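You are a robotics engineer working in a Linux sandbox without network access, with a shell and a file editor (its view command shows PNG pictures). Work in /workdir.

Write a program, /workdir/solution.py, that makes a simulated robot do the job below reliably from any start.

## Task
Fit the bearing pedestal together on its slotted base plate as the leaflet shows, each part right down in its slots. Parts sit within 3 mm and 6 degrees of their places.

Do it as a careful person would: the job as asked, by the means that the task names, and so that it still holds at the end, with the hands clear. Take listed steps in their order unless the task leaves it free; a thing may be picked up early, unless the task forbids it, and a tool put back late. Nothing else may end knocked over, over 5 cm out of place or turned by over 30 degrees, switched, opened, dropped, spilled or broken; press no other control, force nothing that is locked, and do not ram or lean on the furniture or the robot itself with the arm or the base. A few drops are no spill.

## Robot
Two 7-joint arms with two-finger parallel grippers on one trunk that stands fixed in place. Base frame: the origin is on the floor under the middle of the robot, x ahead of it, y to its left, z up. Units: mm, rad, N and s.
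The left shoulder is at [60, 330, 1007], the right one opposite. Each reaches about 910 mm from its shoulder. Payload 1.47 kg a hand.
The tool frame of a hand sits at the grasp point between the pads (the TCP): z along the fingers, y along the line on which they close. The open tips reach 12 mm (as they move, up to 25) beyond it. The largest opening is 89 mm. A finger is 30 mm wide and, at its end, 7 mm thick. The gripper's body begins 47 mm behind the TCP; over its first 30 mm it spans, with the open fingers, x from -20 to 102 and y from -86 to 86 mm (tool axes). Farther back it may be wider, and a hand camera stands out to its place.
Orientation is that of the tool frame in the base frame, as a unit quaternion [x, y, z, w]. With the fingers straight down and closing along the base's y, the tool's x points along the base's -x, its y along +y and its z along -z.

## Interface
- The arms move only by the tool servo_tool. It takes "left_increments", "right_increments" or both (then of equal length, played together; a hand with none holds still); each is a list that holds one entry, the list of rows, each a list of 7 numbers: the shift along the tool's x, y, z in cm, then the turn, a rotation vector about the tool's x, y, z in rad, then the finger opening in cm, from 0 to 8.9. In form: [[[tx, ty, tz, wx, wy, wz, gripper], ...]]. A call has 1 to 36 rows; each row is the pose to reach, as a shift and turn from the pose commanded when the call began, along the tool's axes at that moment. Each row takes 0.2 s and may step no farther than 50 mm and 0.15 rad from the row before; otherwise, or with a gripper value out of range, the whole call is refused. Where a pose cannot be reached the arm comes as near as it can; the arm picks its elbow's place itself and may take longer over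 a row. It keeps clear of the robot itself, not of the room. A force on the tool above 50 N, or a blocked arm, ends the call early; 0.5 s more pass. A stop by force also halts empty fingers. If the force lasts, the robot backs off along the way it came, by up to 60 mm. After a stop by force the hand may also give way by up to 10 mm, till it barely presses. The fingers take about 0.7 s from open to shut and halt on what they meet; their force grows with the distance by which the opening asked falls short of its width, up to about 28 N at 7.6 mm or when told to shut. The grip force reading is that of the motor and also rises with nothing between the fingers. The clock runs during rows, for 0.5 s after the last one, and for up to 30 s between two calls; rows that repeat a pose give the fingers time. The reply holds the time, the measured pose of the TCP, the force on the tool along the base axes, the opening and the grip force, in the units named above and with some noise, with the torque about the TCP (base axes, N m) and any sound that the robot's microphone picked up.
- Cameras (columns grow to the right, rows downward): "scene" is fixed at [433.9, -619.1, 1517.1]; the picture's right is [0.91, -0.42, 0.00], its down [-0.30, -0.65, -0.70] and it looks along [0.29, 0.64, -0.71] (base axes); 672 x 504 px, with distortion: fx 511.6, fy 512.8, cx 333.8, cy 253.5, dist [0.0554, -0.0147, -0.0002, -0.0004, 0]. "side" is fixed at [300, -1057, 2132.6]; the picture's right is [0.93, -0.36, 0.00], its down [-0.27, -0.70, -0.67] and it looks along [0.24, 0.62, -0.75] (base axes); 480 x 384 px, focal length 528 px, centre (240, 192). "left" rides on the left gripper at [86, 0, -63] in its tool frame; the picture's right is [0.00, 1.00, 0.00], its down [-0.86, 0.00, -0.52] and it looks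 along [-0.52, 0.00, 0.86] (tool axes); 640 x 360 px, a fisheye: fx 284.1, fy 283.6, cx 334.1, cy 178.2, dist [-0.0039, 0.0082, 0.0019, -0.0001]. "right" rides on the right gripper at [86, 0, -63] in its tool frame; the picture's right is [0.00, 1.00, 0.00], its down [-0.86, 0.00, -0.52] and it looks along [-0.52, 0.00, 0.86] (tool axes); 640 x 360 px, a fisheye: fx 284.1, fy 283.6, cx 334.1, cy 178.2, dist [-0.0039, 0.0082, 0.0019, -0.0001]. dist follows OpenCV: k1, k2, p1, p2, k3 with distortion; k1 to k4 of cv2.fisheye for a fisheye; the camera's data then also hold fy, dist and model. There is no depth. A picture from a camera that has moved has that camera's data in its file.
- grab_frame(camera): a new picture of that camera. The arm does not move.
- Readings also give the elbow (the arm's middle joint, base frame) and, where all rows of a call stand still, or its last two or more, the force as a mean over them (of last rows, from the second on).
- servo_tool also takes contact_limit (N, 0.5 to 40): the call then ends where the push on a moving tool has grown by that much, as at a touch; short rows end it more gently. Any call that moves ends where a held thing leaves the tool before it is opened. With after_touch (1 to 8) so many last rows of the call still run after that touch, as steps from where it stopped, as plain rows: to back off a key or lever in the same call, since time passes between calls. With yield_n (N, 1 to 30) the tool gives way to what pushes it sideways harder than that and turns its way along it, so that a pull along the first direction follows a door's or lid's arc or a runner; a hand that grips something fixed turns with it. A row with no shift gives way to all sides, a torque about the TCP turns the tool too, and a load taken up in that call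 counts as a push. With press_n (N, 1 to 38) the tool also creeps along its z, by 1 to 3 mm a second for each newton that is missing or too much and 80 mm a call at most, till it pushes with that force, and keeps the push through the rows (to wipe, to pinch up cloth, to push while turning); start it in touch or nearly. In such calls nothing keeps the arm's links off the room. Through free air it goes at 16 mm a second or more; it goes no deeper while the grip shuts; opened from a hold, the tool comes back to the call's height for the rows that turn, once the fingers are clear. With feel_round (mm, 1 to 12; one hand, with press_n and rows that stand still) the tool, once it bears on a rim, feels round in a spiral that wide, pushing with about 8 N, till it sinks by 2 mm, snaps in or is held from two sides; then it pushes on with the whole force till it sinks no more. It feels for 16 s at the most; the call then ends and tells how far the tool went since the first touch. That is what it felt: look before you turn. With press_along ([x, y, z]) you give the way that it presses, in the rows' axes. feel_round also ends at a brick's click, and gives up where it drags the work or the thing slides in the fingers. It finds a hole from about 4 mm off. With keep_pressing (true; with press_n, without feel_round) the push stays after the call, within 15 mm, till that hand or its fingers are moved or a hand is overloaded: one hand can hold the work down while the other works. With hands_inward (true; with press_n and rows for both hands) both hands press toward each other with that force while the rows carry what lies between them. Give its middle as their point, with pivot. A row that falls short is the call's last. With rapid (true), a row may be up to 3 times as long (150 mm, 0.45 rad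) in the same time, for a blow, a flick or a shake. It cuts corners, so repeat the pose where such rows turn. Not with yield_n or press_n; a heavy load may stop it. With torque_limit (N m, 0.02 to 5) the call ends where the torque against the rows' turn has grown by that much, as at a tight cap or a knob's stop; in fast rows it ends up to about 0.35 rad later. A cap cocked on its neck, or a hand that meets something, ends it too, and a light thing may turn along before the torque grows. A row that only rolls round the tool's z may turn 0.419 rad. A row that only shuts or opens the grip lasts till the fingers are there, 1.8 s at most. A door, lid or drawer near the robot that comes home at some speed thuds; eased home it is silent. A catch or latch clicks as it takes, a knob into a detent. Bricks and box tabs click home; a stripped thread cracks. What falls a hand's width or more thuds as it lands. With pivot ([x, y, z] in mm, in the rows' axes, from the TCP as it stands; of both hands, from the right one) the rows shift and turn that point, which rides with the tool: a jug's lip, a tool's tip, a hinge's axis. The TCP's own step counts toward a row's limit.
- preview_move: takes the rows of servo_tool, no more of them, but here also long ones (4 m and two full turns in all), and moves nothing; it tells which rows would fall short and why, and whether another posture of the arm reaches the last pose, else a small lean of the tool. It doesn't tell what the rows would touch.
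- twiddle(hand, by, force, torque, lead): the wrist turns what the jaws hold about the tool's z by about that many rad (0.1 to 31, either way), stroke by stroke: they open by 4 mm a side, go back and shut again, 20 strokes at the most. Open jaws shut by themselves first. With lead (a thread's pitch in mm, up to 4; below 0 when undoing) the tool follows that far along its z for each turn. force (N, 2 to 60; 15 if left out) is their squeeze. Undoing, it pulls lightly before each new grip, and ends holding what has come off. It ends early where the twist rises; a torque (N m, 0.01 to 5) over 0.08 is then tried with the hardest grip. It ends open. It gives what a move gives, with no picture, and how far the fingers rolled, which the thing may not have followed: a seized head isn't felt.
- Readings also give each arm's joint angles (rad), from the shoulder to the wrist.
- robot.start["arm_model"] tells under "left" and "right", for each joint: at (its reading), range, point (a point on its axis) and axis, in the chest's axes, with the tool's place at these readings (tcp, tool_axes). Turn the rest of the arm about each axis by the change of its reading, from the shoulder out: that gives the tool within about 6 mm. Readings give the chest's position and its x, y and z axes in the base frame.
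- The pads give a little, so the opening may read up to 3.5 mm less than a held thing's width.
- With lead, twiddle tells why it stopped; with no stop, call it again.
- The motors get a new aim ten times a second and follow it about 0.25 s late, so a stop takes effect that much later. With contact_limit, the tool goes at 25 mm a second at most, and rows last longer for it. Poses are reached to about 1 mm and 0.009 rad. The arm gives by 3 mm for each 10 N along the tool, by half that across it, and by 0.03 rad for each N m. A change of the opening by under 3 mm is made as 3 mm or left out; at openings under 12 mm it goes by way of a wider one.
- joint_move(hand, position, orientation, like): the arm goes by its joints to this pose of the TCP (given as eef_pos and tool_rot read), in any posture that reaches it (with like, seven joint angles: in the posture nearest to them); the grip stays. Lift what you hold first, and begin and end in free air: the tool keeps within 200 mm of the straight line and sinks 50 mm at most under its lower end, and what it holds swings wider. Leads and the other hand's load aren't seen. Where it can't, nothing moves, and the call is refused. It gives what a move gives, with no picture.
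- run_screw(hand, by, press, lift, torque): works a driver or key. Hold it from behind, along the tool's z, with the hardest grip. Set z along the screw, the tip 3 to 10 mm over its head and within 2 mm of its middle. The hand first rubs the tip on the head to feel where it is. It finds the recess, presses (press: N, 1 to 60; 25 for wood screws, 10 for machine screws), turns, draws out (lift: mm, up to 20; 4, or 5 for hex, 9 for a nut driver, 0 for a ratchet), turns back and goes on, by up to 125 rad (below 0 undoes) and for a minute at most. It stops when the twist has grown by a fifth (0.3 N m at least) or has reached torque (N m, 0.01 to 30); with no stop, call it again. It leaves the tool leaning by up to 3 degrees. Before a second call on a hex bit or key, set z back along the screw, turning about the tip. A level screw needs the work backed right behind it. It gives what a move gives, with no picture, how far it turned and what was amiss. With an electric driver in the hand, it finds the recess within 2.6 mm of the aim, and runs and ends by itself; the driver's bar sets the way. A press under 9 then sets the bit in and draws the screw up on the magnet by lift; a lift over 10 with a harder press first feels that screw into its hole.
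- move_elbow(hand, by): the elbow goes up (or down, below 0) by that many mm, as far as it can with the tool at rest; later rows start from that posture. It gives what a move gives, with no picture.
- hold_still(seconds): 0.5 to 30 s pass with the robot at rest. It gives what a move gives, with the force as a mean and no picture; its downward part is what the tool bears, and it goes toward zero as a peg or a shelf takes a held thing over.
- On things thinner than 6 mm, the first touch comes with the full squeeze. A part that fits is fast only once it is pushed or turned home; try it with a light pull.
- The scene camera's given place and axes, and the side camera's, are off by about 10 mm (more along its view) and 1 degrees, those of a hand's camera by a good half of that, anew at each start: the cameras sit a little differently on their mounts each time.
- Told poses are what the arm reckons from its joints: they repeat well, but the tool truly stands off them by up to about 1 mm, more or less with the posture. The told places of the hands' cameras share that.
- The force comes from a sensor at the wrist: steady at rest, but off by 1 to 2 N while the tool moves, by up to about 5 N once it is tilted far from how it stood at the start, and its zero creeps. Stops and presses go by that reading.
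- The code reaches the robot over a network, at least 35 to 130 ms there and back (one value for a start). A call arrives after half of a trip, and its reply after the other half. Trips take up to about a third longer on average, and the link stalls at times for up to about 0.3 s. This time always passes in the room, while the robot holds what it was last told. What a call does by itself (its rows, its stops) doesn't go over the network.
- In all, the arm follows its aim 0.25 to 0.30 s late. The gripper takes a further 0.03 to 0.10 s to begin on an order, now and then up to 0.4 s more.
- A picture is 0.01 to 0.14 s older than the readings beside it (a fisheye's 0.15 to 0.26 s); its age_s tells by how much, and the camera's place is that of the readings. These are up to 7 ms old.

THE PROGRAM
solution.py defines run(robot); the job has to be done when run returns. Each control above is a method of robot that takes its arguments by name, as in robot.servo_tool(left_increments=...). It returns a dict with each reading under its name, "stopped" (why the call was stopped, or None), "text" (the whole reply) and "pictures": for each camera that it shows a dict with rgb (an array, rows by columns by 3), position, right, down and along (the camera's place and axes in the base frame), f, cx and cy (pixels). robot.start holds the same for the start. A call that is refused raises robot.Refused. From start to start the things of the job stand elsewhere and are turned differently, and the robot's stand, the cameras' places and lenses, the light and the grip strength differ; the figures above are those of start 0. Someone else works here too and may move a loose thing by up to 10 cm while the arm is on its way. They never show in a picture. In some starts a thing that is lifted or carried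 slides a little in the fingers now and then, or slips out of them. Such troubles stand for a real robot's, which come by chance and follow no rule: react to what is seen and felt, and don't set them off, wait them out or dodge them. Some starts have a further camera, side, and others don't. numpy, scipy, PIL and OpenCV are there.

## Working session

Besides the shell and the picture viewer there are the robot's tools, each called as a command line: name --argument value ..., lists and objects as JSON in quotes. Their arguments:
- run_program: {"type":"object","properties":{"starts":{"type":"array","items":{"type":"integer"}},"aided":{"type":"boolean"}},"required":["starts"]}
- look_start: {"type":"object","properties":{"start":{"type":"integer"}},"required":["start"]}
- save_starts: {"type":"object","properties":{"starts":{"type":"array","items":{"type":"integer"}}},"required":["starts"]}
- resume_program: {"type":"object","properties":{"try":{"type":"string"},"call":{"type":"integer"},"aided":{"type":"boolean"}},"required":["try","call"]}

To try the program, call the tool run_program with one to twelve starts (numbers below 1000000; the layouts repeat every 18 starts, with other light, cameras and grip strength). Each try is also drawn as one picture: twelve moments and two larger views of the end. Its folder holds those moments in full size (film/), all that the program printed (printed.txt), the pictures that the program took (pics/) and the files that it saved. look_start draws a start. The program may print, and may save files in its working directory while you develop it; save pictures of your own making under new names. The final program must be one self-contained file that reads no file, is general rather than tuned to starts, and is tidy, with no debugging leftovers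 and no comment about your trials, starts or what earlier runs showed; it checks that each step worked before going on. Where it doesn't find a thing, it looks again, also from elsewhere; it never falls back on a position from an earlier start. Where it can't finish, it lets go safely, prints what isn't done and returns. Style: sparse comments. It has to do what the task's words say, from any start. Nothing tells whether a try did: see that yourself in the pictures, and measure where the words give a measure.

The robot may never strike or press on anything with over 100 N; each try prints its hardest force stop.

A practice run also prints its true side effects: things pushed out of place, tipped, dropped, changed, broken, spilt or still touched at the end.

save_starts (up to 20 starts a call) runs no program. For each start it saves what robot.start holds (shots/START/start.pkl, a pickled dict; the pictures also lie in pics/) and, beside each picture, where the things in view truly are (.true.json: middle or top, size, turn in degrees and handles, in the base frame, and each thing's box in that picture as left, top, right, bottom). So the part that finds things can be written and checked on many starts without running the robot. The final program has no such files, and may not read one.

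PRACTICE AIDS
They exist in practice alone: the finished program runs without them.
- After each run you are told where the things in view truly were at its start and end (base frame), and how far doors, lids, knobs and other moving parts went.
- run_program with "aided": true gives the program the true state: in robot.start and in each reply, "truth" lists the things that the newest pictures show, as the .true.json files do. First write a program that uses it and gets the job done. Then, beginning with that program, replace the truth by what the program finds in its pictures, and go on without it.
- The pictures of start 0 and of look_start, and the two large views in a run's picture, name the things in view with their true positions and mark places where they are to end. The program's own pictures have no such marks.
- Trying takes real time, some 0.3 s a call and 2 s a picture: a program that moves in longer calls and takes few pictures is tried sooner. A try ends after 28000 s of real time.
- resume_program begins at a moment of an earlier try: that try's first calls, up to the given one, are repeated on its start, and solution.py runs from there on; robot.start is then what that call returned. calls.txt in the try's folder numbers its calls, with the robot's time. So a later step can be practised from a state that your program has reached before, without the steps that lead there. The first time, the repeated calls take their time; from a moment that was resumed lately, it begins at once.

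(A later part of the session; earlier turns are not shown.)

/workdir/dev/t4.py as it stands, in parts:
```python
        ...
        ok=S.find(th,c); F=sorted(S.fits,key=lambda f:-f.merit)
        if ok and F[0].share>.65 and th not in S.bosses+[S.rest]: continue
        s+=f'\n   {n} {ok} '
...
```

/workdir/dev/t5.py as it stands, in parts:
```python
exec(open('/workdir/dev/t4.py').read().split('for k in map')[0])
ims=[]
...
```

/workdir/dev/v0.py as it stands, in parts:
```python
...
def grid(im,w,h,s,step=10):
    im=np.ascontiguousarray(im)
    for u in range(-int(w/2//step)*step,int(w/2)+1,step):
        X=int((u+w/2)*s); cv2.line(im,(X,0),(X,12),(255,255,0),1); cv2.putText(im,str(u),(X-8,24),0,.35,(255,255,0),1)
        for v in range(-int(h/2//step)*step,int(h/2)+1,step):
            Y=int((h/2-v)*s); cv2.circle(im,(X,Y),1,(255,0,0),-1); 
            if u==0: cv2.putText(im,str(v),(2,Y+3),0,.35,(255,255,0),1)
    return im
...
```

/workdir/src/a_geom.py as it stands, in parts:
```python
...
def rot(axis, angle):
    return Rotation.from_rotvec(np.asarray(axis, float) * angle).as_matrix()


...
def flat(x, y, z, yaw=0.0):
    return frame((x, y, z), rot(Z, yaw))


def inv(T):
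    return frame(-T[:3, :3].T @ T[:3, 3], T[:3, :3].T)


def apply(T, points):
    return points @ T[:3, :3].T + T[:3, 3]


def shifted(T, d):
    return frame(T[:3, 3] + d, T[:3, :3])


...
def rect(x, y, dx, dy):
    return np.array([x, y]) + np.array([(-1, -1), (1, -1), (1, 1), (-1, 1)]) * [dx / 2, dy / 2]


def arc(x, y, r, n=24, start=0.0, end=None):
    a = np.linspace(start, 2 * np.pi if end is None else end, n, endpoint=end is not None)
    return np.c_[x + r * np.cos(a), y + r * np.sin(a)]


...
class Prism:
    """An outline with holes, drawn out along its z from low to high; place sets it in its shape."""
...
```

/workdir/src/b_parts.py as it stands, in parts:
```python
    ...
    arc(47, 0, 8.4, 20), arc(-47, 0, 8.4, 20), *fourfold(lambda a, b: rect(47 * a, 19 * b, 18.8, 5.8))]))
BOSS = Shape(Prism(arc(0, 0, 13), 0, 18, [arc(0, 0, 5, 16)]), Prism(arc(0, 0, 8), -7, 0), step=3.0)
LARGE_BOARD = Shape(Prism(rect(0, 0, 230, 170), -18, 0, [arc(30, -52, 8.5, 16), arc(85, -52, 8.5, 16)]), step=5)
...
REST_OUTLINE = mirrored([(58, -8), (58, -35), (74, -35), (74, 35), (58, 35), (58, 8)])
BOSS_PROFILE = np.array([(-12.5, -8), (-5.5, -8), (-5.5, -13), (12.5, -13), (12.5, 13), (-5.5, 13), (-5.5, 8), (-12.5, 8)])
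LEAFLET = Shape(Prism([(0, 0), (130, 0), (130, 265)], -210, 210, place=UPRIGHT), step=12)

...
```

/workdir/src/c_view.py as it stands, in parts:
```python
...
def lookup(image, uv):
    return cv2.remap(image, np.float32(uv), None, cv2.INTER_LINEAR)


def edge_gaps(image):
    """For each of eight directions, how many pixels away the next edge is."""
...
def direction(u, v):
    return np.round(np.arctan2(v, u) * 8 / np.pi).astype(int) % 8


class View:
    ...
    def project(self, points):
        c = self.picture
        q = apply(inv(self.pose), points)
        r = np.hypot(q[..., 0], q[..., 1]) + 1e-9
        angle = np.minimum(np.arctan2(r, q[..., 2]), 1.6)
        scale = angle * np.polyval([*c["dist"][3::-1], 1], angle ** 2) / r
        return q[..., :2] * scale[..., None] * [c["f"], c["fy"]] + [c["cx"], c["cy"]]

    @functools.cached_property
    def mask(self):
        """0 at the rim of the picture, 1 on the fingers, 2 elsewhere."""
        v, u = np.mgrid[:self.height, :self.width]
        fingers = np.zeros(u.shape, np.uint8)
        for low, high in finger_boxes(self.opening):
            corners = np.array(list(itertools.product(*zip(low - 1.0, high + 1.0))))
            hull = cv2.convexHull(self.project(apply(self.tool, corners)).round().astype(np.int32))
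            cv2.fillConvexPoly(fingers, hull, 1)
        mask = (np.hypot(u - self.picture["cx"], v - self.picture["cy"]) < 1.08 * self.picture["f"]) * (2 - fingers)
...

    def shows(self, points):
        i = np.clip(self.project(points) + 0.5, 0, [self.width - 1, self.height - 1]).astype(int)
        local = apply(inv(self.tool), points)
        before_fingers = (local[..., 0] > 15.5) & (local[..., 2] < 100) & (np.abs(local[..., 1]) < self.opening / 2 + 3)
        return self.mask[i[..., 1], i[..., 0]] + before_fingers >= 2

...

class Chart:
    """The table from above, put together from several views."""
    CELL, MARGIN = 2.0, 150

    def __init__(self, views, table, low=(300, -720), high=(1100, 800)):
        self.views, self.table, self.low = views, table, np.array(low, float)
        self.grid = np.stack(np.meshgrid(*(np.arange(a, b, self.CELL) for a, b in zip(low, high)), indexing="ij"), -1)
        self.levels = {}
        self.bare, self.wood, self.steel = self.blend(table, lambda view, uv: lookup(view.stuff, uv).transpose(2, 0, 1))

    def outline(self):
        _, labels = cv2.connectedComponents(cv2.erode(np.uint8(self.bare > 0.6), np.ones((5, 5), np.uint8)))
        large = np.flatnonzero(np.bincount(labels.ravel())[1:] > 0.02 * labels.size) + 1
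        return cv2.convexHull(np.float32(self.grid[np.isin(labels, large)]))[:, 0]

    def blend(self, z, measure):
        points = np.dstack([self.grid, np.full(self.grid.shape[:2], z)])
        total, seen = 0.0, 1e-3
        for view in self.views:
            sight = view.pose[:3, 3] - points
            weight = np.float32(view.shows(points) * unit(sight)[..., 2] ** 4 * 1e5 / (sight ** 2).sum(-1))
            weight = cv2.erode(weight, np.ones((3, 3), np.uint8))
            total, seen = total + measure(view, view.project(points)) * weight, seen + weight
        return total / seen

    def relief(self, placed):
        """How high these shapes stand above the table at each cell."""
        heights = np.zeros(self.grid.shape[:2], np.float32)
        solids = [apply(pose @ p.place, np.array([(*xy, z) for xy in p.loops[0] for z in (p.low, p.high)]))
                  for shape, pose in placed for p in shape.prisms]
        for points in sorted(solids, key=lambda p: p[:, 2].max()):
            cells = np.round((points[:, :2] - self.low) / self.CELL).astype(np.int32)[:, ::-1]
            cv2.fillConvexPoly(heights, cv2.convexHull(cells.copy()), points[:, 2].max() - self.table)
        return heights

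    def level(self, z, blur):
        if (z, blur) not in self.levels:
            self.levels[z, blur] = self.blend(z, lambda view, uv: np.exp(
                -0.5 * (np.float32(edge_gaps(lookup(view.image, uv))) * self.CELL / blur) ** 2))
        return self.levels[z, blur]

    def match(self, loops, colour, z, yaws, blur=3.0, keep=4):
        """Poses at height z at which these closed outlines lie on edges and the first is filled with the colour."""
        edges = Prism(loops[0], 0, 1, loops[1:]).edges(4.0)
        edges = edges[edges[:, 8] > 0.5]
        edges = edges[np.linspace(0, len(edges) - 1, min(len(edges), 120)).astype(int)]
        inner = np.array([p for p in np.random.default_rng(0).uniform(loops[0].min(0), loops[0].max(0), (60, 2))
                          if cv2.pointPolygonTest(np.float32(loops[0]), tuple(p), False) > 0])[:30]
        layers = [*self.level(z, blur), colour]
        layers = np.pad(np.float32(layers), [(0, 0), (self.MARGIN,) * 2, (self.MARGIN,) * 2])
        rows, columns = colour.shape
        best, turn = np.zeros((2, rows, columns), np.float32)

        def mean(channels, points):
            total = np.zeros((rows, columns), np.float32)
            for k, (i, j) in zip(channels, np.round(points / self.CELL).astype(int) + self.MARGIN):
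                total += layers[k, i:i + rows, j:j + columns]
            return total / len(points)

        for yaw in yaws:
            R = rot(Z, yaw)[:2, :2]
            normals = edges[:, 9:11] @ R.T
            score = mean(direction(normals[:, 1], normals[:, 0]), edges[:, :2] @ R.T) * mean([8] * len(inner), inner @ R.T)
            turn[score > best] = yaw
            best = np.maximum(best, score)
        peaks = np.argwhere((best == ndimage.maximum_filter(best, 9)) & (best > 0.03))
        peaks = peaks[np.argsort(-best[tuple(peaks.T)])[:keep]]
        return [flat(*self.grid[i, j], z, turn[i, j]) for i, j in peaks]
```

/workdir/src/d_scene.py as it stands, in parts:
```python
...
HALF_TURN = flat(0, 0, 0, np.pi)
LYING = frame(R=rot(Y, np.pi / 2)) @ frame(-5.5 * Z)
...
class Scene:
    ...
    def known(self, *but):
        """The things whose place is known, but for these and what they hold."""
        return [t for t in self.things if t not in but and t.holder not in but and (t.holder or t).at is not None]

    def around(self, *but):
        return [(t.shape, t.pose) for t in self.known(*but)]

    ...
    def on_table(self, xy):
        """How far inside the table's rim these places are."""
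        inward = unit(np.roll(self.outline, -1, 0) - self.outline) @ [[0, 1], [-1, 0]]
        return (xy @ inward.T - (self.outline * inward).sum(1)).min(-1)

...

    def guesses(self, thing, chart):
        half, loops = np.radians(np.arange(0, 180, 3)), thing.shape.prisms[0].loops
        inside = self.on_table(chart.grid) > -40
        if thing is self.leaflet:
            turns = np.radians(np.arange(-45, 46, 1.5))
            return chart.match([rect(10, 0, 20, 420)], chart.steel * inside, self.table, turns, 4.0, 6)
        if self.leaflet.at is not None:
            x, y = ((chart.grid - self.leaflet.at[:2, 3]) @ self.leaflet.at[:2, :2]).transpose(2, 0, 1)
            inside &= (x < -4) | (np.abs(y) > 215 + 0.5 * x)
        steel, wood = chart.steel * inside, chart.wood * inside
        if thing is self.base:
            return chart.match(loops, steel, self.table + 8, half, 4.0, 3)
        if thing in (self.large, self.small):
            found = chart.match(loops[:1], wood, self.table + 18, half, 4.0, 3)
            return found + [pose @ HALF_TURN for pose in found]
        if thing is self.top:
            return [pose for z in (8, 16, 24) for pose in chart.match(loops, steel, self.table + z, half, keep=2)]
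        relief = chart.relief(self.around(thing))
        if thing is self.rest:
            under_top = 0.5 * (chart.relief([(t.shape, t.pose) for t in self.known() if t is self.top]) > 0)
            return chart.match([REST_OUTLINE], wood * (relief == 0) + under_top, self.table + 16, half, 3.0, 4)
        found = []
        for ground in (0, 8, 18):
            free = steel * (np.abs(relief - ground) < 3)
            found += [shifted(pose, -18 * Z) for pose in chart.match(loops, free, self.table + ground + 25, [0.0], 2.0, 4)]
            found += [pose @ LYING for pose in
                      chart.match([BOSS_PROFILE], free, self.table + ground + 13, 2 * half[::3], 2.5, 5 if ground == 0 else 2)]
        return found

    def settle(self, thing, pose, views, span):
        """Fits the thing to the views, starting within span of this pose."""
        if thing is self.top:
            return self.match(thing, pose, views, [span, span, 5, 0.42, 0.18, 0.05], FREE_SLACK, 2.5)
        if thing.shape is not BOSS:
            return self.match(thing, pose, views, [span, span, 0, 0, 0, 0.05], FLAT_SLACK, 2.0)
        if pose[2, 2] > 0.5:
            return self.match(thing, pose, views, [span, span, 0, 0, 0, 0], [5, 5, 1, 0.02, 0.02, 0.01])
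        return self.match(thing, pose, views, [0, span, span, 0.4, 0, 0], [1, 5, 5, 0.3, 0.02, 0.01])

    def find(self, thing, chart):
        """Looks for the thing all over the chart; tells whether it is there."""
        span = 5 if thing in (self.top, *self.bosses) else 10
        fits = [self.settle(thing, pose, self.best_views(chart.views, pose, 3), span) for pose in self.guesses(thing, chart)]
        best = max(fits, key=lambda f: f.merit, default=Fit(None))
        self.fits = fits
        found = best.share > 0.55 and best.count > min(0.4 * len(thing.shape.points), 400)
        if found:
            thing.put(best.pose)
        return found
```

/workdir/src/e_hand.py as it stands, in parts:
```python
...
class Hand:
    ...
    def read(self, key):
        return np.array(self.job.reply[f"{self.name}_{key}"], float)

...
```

View /workdir/pics/x.png

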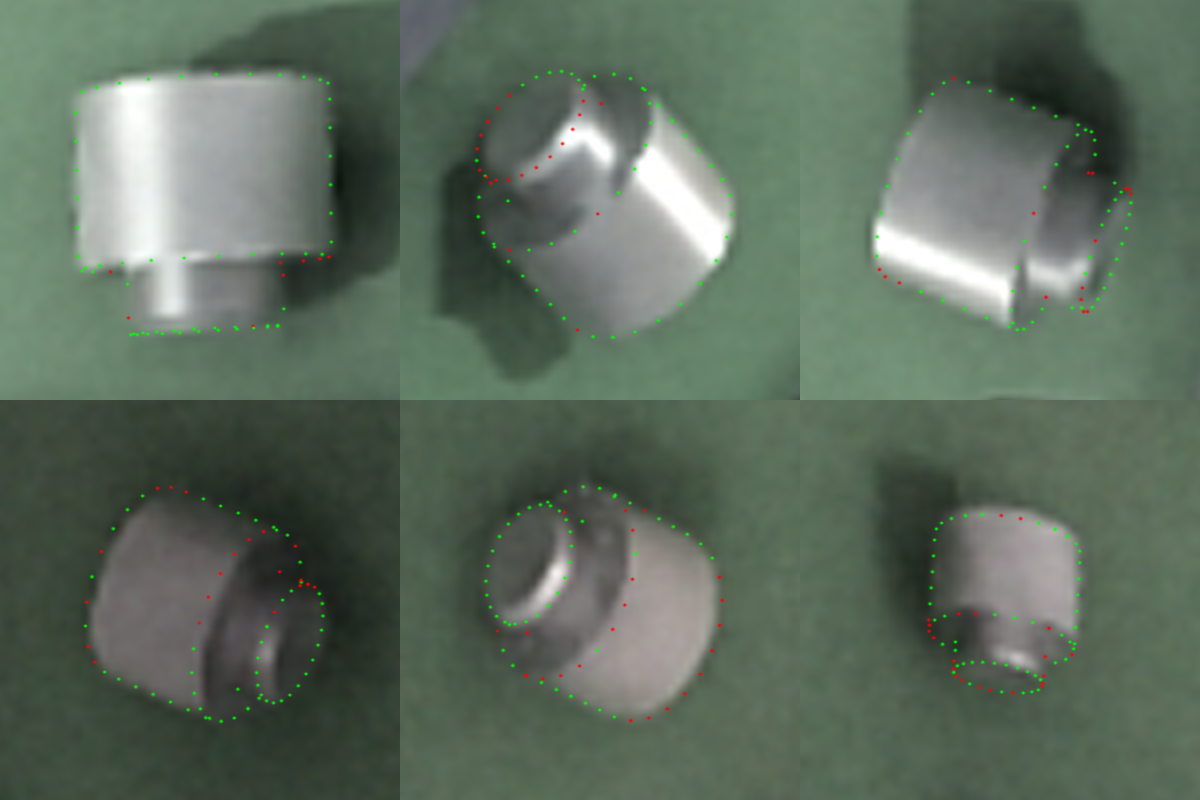

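```bash
cd /workdir && python3 - <<'EOF'
s=open('src/c_view.py').read()
s=s[:s.index('class Chart:')]+'''class Chart:
    """The table from above, put together from several views."""
    CELL, MARGIN = 2.5, 100
    BARE, WOOD, STEEL = 8, 9, 10

    def __init__(self, views, table):
        self.views, self.table, self.levels = views, table, {}
        self.grid = np.stack(np.meshgrid(np.arange(300, 1100, self.CELL), np.arange(-720, 800, self.CELL), indexing="ij"), -1)

    def level(self, height):
        """At this height above the table: eight layers of edges by their direction, and the three colours."""
        if height not in self.levels:
            points = np.dstack([self.grid, np.full(self.grid.shape[:2], self.table + height)])
            total, seen = 0.0, 1e-3
            for view in self.views:
                sight, uv = view.pose[:3, 3] - points, view.project(points)
                weight = np.float32(view.clear(uv) * sight[..., 2] ** 4 * 1e5 / (sight ** 2).sum(-1) ** 3)
                weight = cv2.erode(weight, np.ones((3, 3), np.uint8))
                edges = np.exp(-0.5 * (np.float32(edge_gaps(lookup(view.image, uv))) / 1.2) ** 2)
                total = total + np.r_[edges, lookup(view.stuff, uv).transpose(2, 0, 1)] * weight
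                seen = seen + weight
            self.levels[height] = total / seen
        return self.levels[height]

    def outline(self):
        _, labels = cv2.connectedComponents(cv2.erode(np.uint8(self.level(0)[self.BARE] > 0.6), np.ones((5, 5), np.uint8)))
        large = np.flatnonzero(np.bincount(labels.ravel())[1:] > 0.02 * labels.size) + 1
        return cv2.convexHull(np.float32(self.grid[np.isin(labels, large)]))[:, 0]

    def relief(self, placed):
        """How high these shapes stand above the table at each cell."""
        heights = np.zeros(self.grid.shape[:2], np.float32)
        solids = [apply(pose @ p.place, np.array([(*xy, z) for xy in p.loops[0] for z in (p.low, p.high)]))
                  for shape, pose in placed for p in shape.prisms]
        for points in sorted(solids, key=lambda p: p[:, 2].max()):
            cells = np.round((points[:, :2] - self.grid[0, 0]) / self.CELL).astype(np.int32)[:, ::-1]
            cv2.fillConvexPoly(heights, cv2.convexHull(cells.copy()), points[:, 2].max() - self.table)
        return heights

    def match(self, loops, height, filling, yaws, keep):
        """Poses at this height at which the closed outlines lie on edges and the first one holds the filling."""
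        edges = Prism(loops[0], 0, 1, loops[1:]).edges(4.0)
        edges = edges[edges[:, 8] > 0.5]
        edges = edges[np.linspace(0, len(edges) - 1, min(len(edges), 120)).astype(int)]
        inner = np.array([p for p in np.random.default_rng(0).uniform(loops[0].min(0), loops[0].max(0), (80, 2))
                          if cv2.pointPolygonTest(np.float32(loops[0]), tuple(p), False) > 0])[:30]
        layers = np.pad(np.float32([*self.level(height)[:8], filling]), [(0, 0), (self.MARGIN,) * 2, (self.MARGIN,) * 2])
        rows, columns = filling.shape
        best, turn = np.zeros((2, rows, columns), np.float32)

        def mean(channels, points):
            total = np.zeros((rows, columns), np.float32)
            for k, (i, j) in zip(channels, np.round(points / self.CELL).astype(int) + self.MARGIN):
                total += layers[k, i:i + rows, j:j + columns]
            return total / len(points)

        for yaw in yaws:
            R = rot(Z, yaw)[:2, :2]
            normals = edges[:, 9:11] @ R.T
            score = mean(direction(normals[:, 1], normals[:, 0]), edges[:, :2] @ R.T) * mean([8] * len(inner), inner @ R.T) ** 2
            turn[score > best] = yaw
            best = np.maximum(best, score)
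        peaks = np.argwhere((best == ndimage.maximum_filter(best, 9)) & (best > 0.03))
        peaks = peaks[np.argsort(-best[tuple(peaks.T)])[:keep]]
        return [flat(*self.grid[i, j], self.table + height, turn[i, j]) for i, j in peaks]
'''
old=s[s.index('    def shows(self, points):'):s.index('    @functools.cached_property\n    def outlines')]
new='''    def clear(self, uv, before_fingers=0):
        i = np.clip(uv + 0.5, 0, [self.width - 1, self.height - 1]).astype(int)
        return self.mask[i[..., 1], i[..., 0]] + before_fingers >= 2

    def shows(self, points):
        x, y, z = apply(inv(self.tool), points).T
        return self.clear(self.project(points), (x > 15.5) & (z < 100) & (np.abs(y) < self.opening / 2 + 3))

'''
s=s.replace(old,new)
open('src/c_view.py','w').write(s)
s=open('src/b_parts.py').read()
s=s.replace("Prism(arc(0, 0, 8), -7, 0), step=3.0)","Prism(arc(0, 0, 8, 16), -5.6, 0),\n             Prism(arc(0, 0, 6.6, 12), -7, -5.6))")
s=s[:s.index('BOSS_PROFILE')]+s[s.index('LEAFLET ='):]
open('src/b_parts.py','w').write(s)
s=open('src/d_scene.py').read()
a=s.index('    def guesses('); b=s.index('    def settle(')
s=s[:a]+'''    def guesses(self, thing, chart):
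        half, loops = np.radians(np.arange(0, 180, 2.5)), thing.shape.prisms[0].loops
        inside = self.on_table(chart.grid) > -40
        if thing is not self.leaflet and self.leaflet.at is not None:
            x, y = ((chart.grid - self.leaflet.at[:2, 3]) @ self.leaflet.at[:2, :2]).transpose(2, 0, 1)
            inside &= (x < -4) | (np.abs(y) > 215 + 0.5 * x)

        def match(outlines, height, colour, yaws, keep, allowed=True, anyway=0):
            return chart.match(outlines, height, chart.level(height)[colour] * inside * allowed + anyway, yaws, keep)

        if thing is self.leaflet:
            return match([rect(10, 0, 20, 420)], 0, Chart.STEEL, np.radians(np.arange(-45, 46, 1.5)), 6)
        if thing is self.base:
            return match(loops, 8, Chart.STEEL, half, 3)
        if thing in (self.large, self.small):
            return [shifted(pose, Z) @ turn for pose in match(loops[:1], 17, Chart.WOOD, half, 3) for turn in (np.eye(4), HALF_TURN)]
        if thing is self.top:
            return [pose for height in (8, 17, 25) for pose in match(loops, height, Chart.STEEL, half, 2)]
        relief = chart.relief(self.around(thing))
        if thing is self.rest:
            under_top = chart.relief([(t.shape, t.pose) for t in self.known() if t is self.top]) > 0
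            return [shifted(pose, -Z) for pose in match([REST_OUTLINE], 17, Chart.WOOD, half, 4, relief == 0, 0.7 * under_top)]
        found = []
        for ground, lower, upper in ((0, 17, 25), (8, 17, 33), (18, 33, 43)):
            free = ndimage.binary_erosion(np.abs(relief - ground) < 3)
            found += [shifted(pose, -18 * Z) for pose in match(loops, upper, Chart.STEEL, [0.0], 4, free)]
            found += [flat(*pose[:2, 3], self.table + ground + 13, yaw) @ LYING for yaw in 2 * half[::9]
                      for pose in match(loops[:1], lower, Chart.STEEL, [0.0], 2, free)]
        return found

'''+s[b:]
s=s.replace("found = best.share > 0.55 and best.count > min(0.4 * len(thing.shape.points), 400)","found = best.share > 0.45 and best.count > (50 if thing is self.leaflet else 110)")
open('src/d_scene.py','w').write(s)
s=open('dev/t4.py').read()
s=s.replace("th not in S.bosses+[S.rest]","True")
open('dev/t4.py','w').write(s)
EOF
(python3 dev/t4.py 0 1 2 3 4 5 6 7 8 > /tmp/a.txt & python3 dev/t4.py 9 10 11 12 13 14 15 16 17 > /tmp/b.txt; wait); cat /tmp/a.txt /tmp/b.txt | cut -c1-110
```

```text
0 cal [0.15, 0.09]
   top plate True (1.0, 1) tilt 3.0 z 762 0.59/935* 0.59/934* 0.53/937* 0.40/576
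   rest True (1.0, 1) tilt 0.0 z 756 0.64/786* 0.24/153 0.16/194 0.12/385 20.2
1 cal [0.13, 0.09] 20.5
2 cal [0.09, 0.1] 21.0
3 cal [0.1, 0.1]
   rest True (3.0, 1) tilt 0.0 z 756 0.62/733* 0.28/556 0.23/339 0.20/391 20.6
4 cal [0.13, 0.13] 20.8
5 cal [0.15, 0.11] 21.2
6 cal [0.09, 0.09]
   large True (1.0, 1) tilt 0.0 z 758 0.63/2380* 0.42/2357* 0.22/2356* 0.20/2640 21.7
7 cal [0.12, 0.14] 21.8
8 cal [0.12, 0.08]
   rest True (1.0, 1) tilt 0.0 z 756 0.65/605* 0.14/226 0.12/301 0.10/270
   boss True (2.0, 0) tilt 0.0 z 753 0.60/198* 0.61/83 0.54/79 0.52/83 21.6
9 cal [0.12, 0.05]
   boss False (116.0, 0) tilt 90.0 z 771 0.81/53* 0.49/232 0.48/229 0.45/251
   boss False (116.0, 0) tilt 90.0 z 771 0.81/53* 0.49/232 0.48/229 0.45/251 19.5
10 cal [0.12, 0.03]
   rest True (3.0, -1) tilt 0.0 z 756 0.56/547* 0.28/245 0.19/340 0.17/366 18.4
11 cal [0.13, 0.14] 21.8
12 cal [0.12, 0.1]
   boss True (3.0, 0) tilt 90.0 z 753 0.50/244* 0.50/244* 0.49/245 0.41/245 22.1
13 cal [0.12, 0.12] 21.7
14 cal [0.07, 0.09] 22.6
15 cal [0.15, 0.13] 21.6
16 cal [0.11, 0.14] 22.0
17 cal [0.11, 0.13] 21.7
```

```bash
cd /workdir; ls; wc -l src/* dev/*.py; cat src/a_geom.py
```

```text
dev
dump.py
pics
runs
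shots
solution.py
src
start0
  165 src/a_geom.py
   54 src/b_parts.py
  256 src/c_view.py
  130 src/d_scene.py
  132 src/e_hand.py
    9 dev/an1.py
   63 dev/cal1.py
   24 dev/cal2.py
   40 dev/d0.py
   69 dev/lib0.py
   12 dev/o2.py
   11 dev/o3.py
   11 dev/sheet.py
   34 dev/surv.py
   14 dev/t1.py
   51 dev/t2.py
   11 dev/t3.py
   23 dev/t4.py
   13 dev/t5.py
   31 dev/v0.py
   37 dev/x1.py
   26 dev/x2.py
   43 dev/x3.py
   33 dev/x_common.py
 1292 total
import functools
import itertools

import cv2
import numpy as np
from scipy import ndimage
from scipy.optimize import least_squares
from scipy.spatial.transform import Rotation

X, Y, Z = np.eye(3)
HANDS = ("left", "right")


# ---------------------------------------------------------------- frames

def rot(axis, angle):
    return Rotation.from_rotvec(np.asarray(axis, float) * angle).as_matrix()


def frame(p=(0, 0, 0), R=np.eye(3)):
    T = np.eye(4)
    T[:3, :3], T[:3, 3] = R, p
    return T


def flat(x, y, z, yaw=0.0):
    return frame((x, y, z), rot(Z, yaw))


def inv(T):
    return frame(-T[:3, :3].T @ T[:3, 3], T[:3, :3].T)


def apply(T, points):
    return points @ T[:3, :3].T + T[:3, 3]


def shifted(T, d):
    return frame(T[:3, 3] + d, T[:3, :3])


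def twist(v):
    return frame(v[:3], Rotation.from_rotvec(v[3:]).as_matrix())


def untwist(T):
    return np.r_[T[:3, 3], Rotation.from_matrix(T[:3, :3]).as_rotvec()]


def heading(T):
    return np.arctan2(T[1, 0], T[0, 0])


def unit(v):
    return v / (np.linalg.norm(v, axis=-1, keepdims=True) + 1e-12)


def square(R):
    u, _, vt = np.linalg.svd(R)
    return u @ vt


# ---------------------------------------------------------------- shapes

def rect(x, y, dx, dy):
    return np.array([x, y]) + np.array([(-1, -1), (1, -1), (1, 1), (-1, 1)]) * [dx / 2, dy / 2]


def arc(x, y, r, n=24, start=0.0, end=None):
    a = np.linspace(start, 2 * np.pi if end is None else end, n, endpoint=end is not None)
    return np.c_[x + r * np.cos(a), y + r * np.sin(a)]


def mirrored(half):
    return np.array(list(half) + [(-x, y) for x, y in reversed(half)], float)


def moved_edges(rows, T):
    return np.c_[apply(T, rows[:, :3]), (rows[:, 3:12].reshape(-1, 3, 3) @ T[:3, :3].T).reshape(-1, 9), rows[:, 12]]


UPRIGHT = frame(R=rot(X, np.pi / 2))


class Prism:
    """An outline with holes, drawn out along its z from low to high; place sets it in its shape."""

    def __init__(self, outline, low, high, holes=(), place=np.eye(4)):
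        self.low, self.high, self.place = low, high, place
        self.loops = []
        for i, loop in enumerate([outline, *holes]):
            loop = np.asarray(loop, float)
            turning = cv2.contourArea(loop.astype(np.float32), True)
            self.loops.append(loop if (turning > 0) == (i == 0) else loop[::-1])
        self.corner = self.loops[0].min(0) - 30
        size = np.ceil((self.loops[0].max(0) + 30 - self.corner) * 4).astype(int)
        solid = np.zeros(size[::-1], np.uint8)
        cv2.fillPoly(solid, [np.round((k - self.corner) * 64).astype(np.int32) for k in self.loops], 1, shift=4)
        outside = cv2.distanceTransform(1 - solid, cv2.DIST_L2, 5)
        inside = cv2.distanceTransform(solid, cv2.DIST_L2, 5)
        self.field = (outside - inside + solid) / 4
        self.box = np.r_[self.loops[0].min(0), low], np.r_[self.loops[0].max(0), high]

    def distance(self, p):
        size = np.array(self.field.shape[::-1]) - 1
        cell = (p[..., :2] - self.corner) * 4
        kept = np.clip(cell, 0, size)
        i = (kept + 0.5).astype(int)
        across = self.field[i[..., 1], i[..., 0]] + np.abs(cell - kept).max(-1) / 4
        along = np.maximum(self.low - p[..., 2], p[..., 2] - self.high)
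        return np.where((across > 0) & (along > 0), np.hypot(across, along), np.maximum(across, along))

    def hides(self, p, eye):
        d = eye - p
        d[np.abs(d) < 1e-6] = 1e-6
        a, b = (self.box[0] - p) / d, (self.box[1] - p) / d
        enter, leave = np.maximum(np.minimum(a, b).max(1), 0), np.minimum(np.maximum(a, b).min(1), 1)
        hit = leave > enter
        if hit.any():
            t = enter[hit, None] + (leave - enter)[hit, None] * np.linspace(0.01, 0.99, 20) ** 2
            hit[hit] = (self.distance(p[hit, None] + t[..., None] * d[hit, None]) < -0.05).any(1)
        return hit

    def edges(self, step):
        """Rows of point, tangent, the two face normals and whether it only shows as an outline."""
        rows = []
        for loop in self.loops:
            ends = np.roll(loop, -1, 0)
            tangents = np.c_[unit(ends - loop), np.zeros(len(loop))]
            normals = np.cross(tangents, Z)
            for a, b, t, n, before in zip(loop, ends, tangents, normals, np.roll(normals, 1, 0)):
                count = max(1, int(np.linalg.norm(b - a) / step + 0.4))
                for s in (np.arange(count) + 0.5) / count:
                    rows.append([*(a + s * (b - a)), self.high, *t, *Z, *n, 0])
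                    rows.append([*(a + s * (b - a)), self.low, *t, *-Z, *n, 0])
                count = max(1, int((self.high - self.low) / step + 0.4))
                for s in (np.arange(count) + 0.5) / count:
                    rows.append([*a, self.low + s * (self.high - self.low), *Z, *n, *before, n @ before > 0.9])
        return moved_edges(np.array(rows, float), self.place)


class Shape:
    def __init__(self, *prisms, step=3.0):
        self.prisms = prisms
        self.edges = np.vstack([p.edges(step) for p in prisms])
        self.points = self.edges[:, :3]
        self.middle, self.half = (self.points.max(0) + self.points.min(0)) / 2, np.ptp(self.points, axis=0) / 2

    def distance(self, points):
        return np.min([p.distance(apply(inv(p.place), points)) for p in self.prisms], 0)

    def hides(self, points, eye):
        return np.any([p.hides(apply(inv(p.place), points), apply(inv(p.place), eye)) for p in self.prisms], 0)


class Group:
    """Shapes that stand at fixed places in one frame."""

    def __init__(self, members):
        self.members = members
        self.edges = np.vstack([moved_edges(shape.edges, at) for shape, at in members])
        self.points = self.edges[:, :3]

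    def hides(self, points, eye):
        return np.any([shape.hides(apply(inv(at), points), apply(inv(at), eye)) for shape, at in self.members], 0)
```

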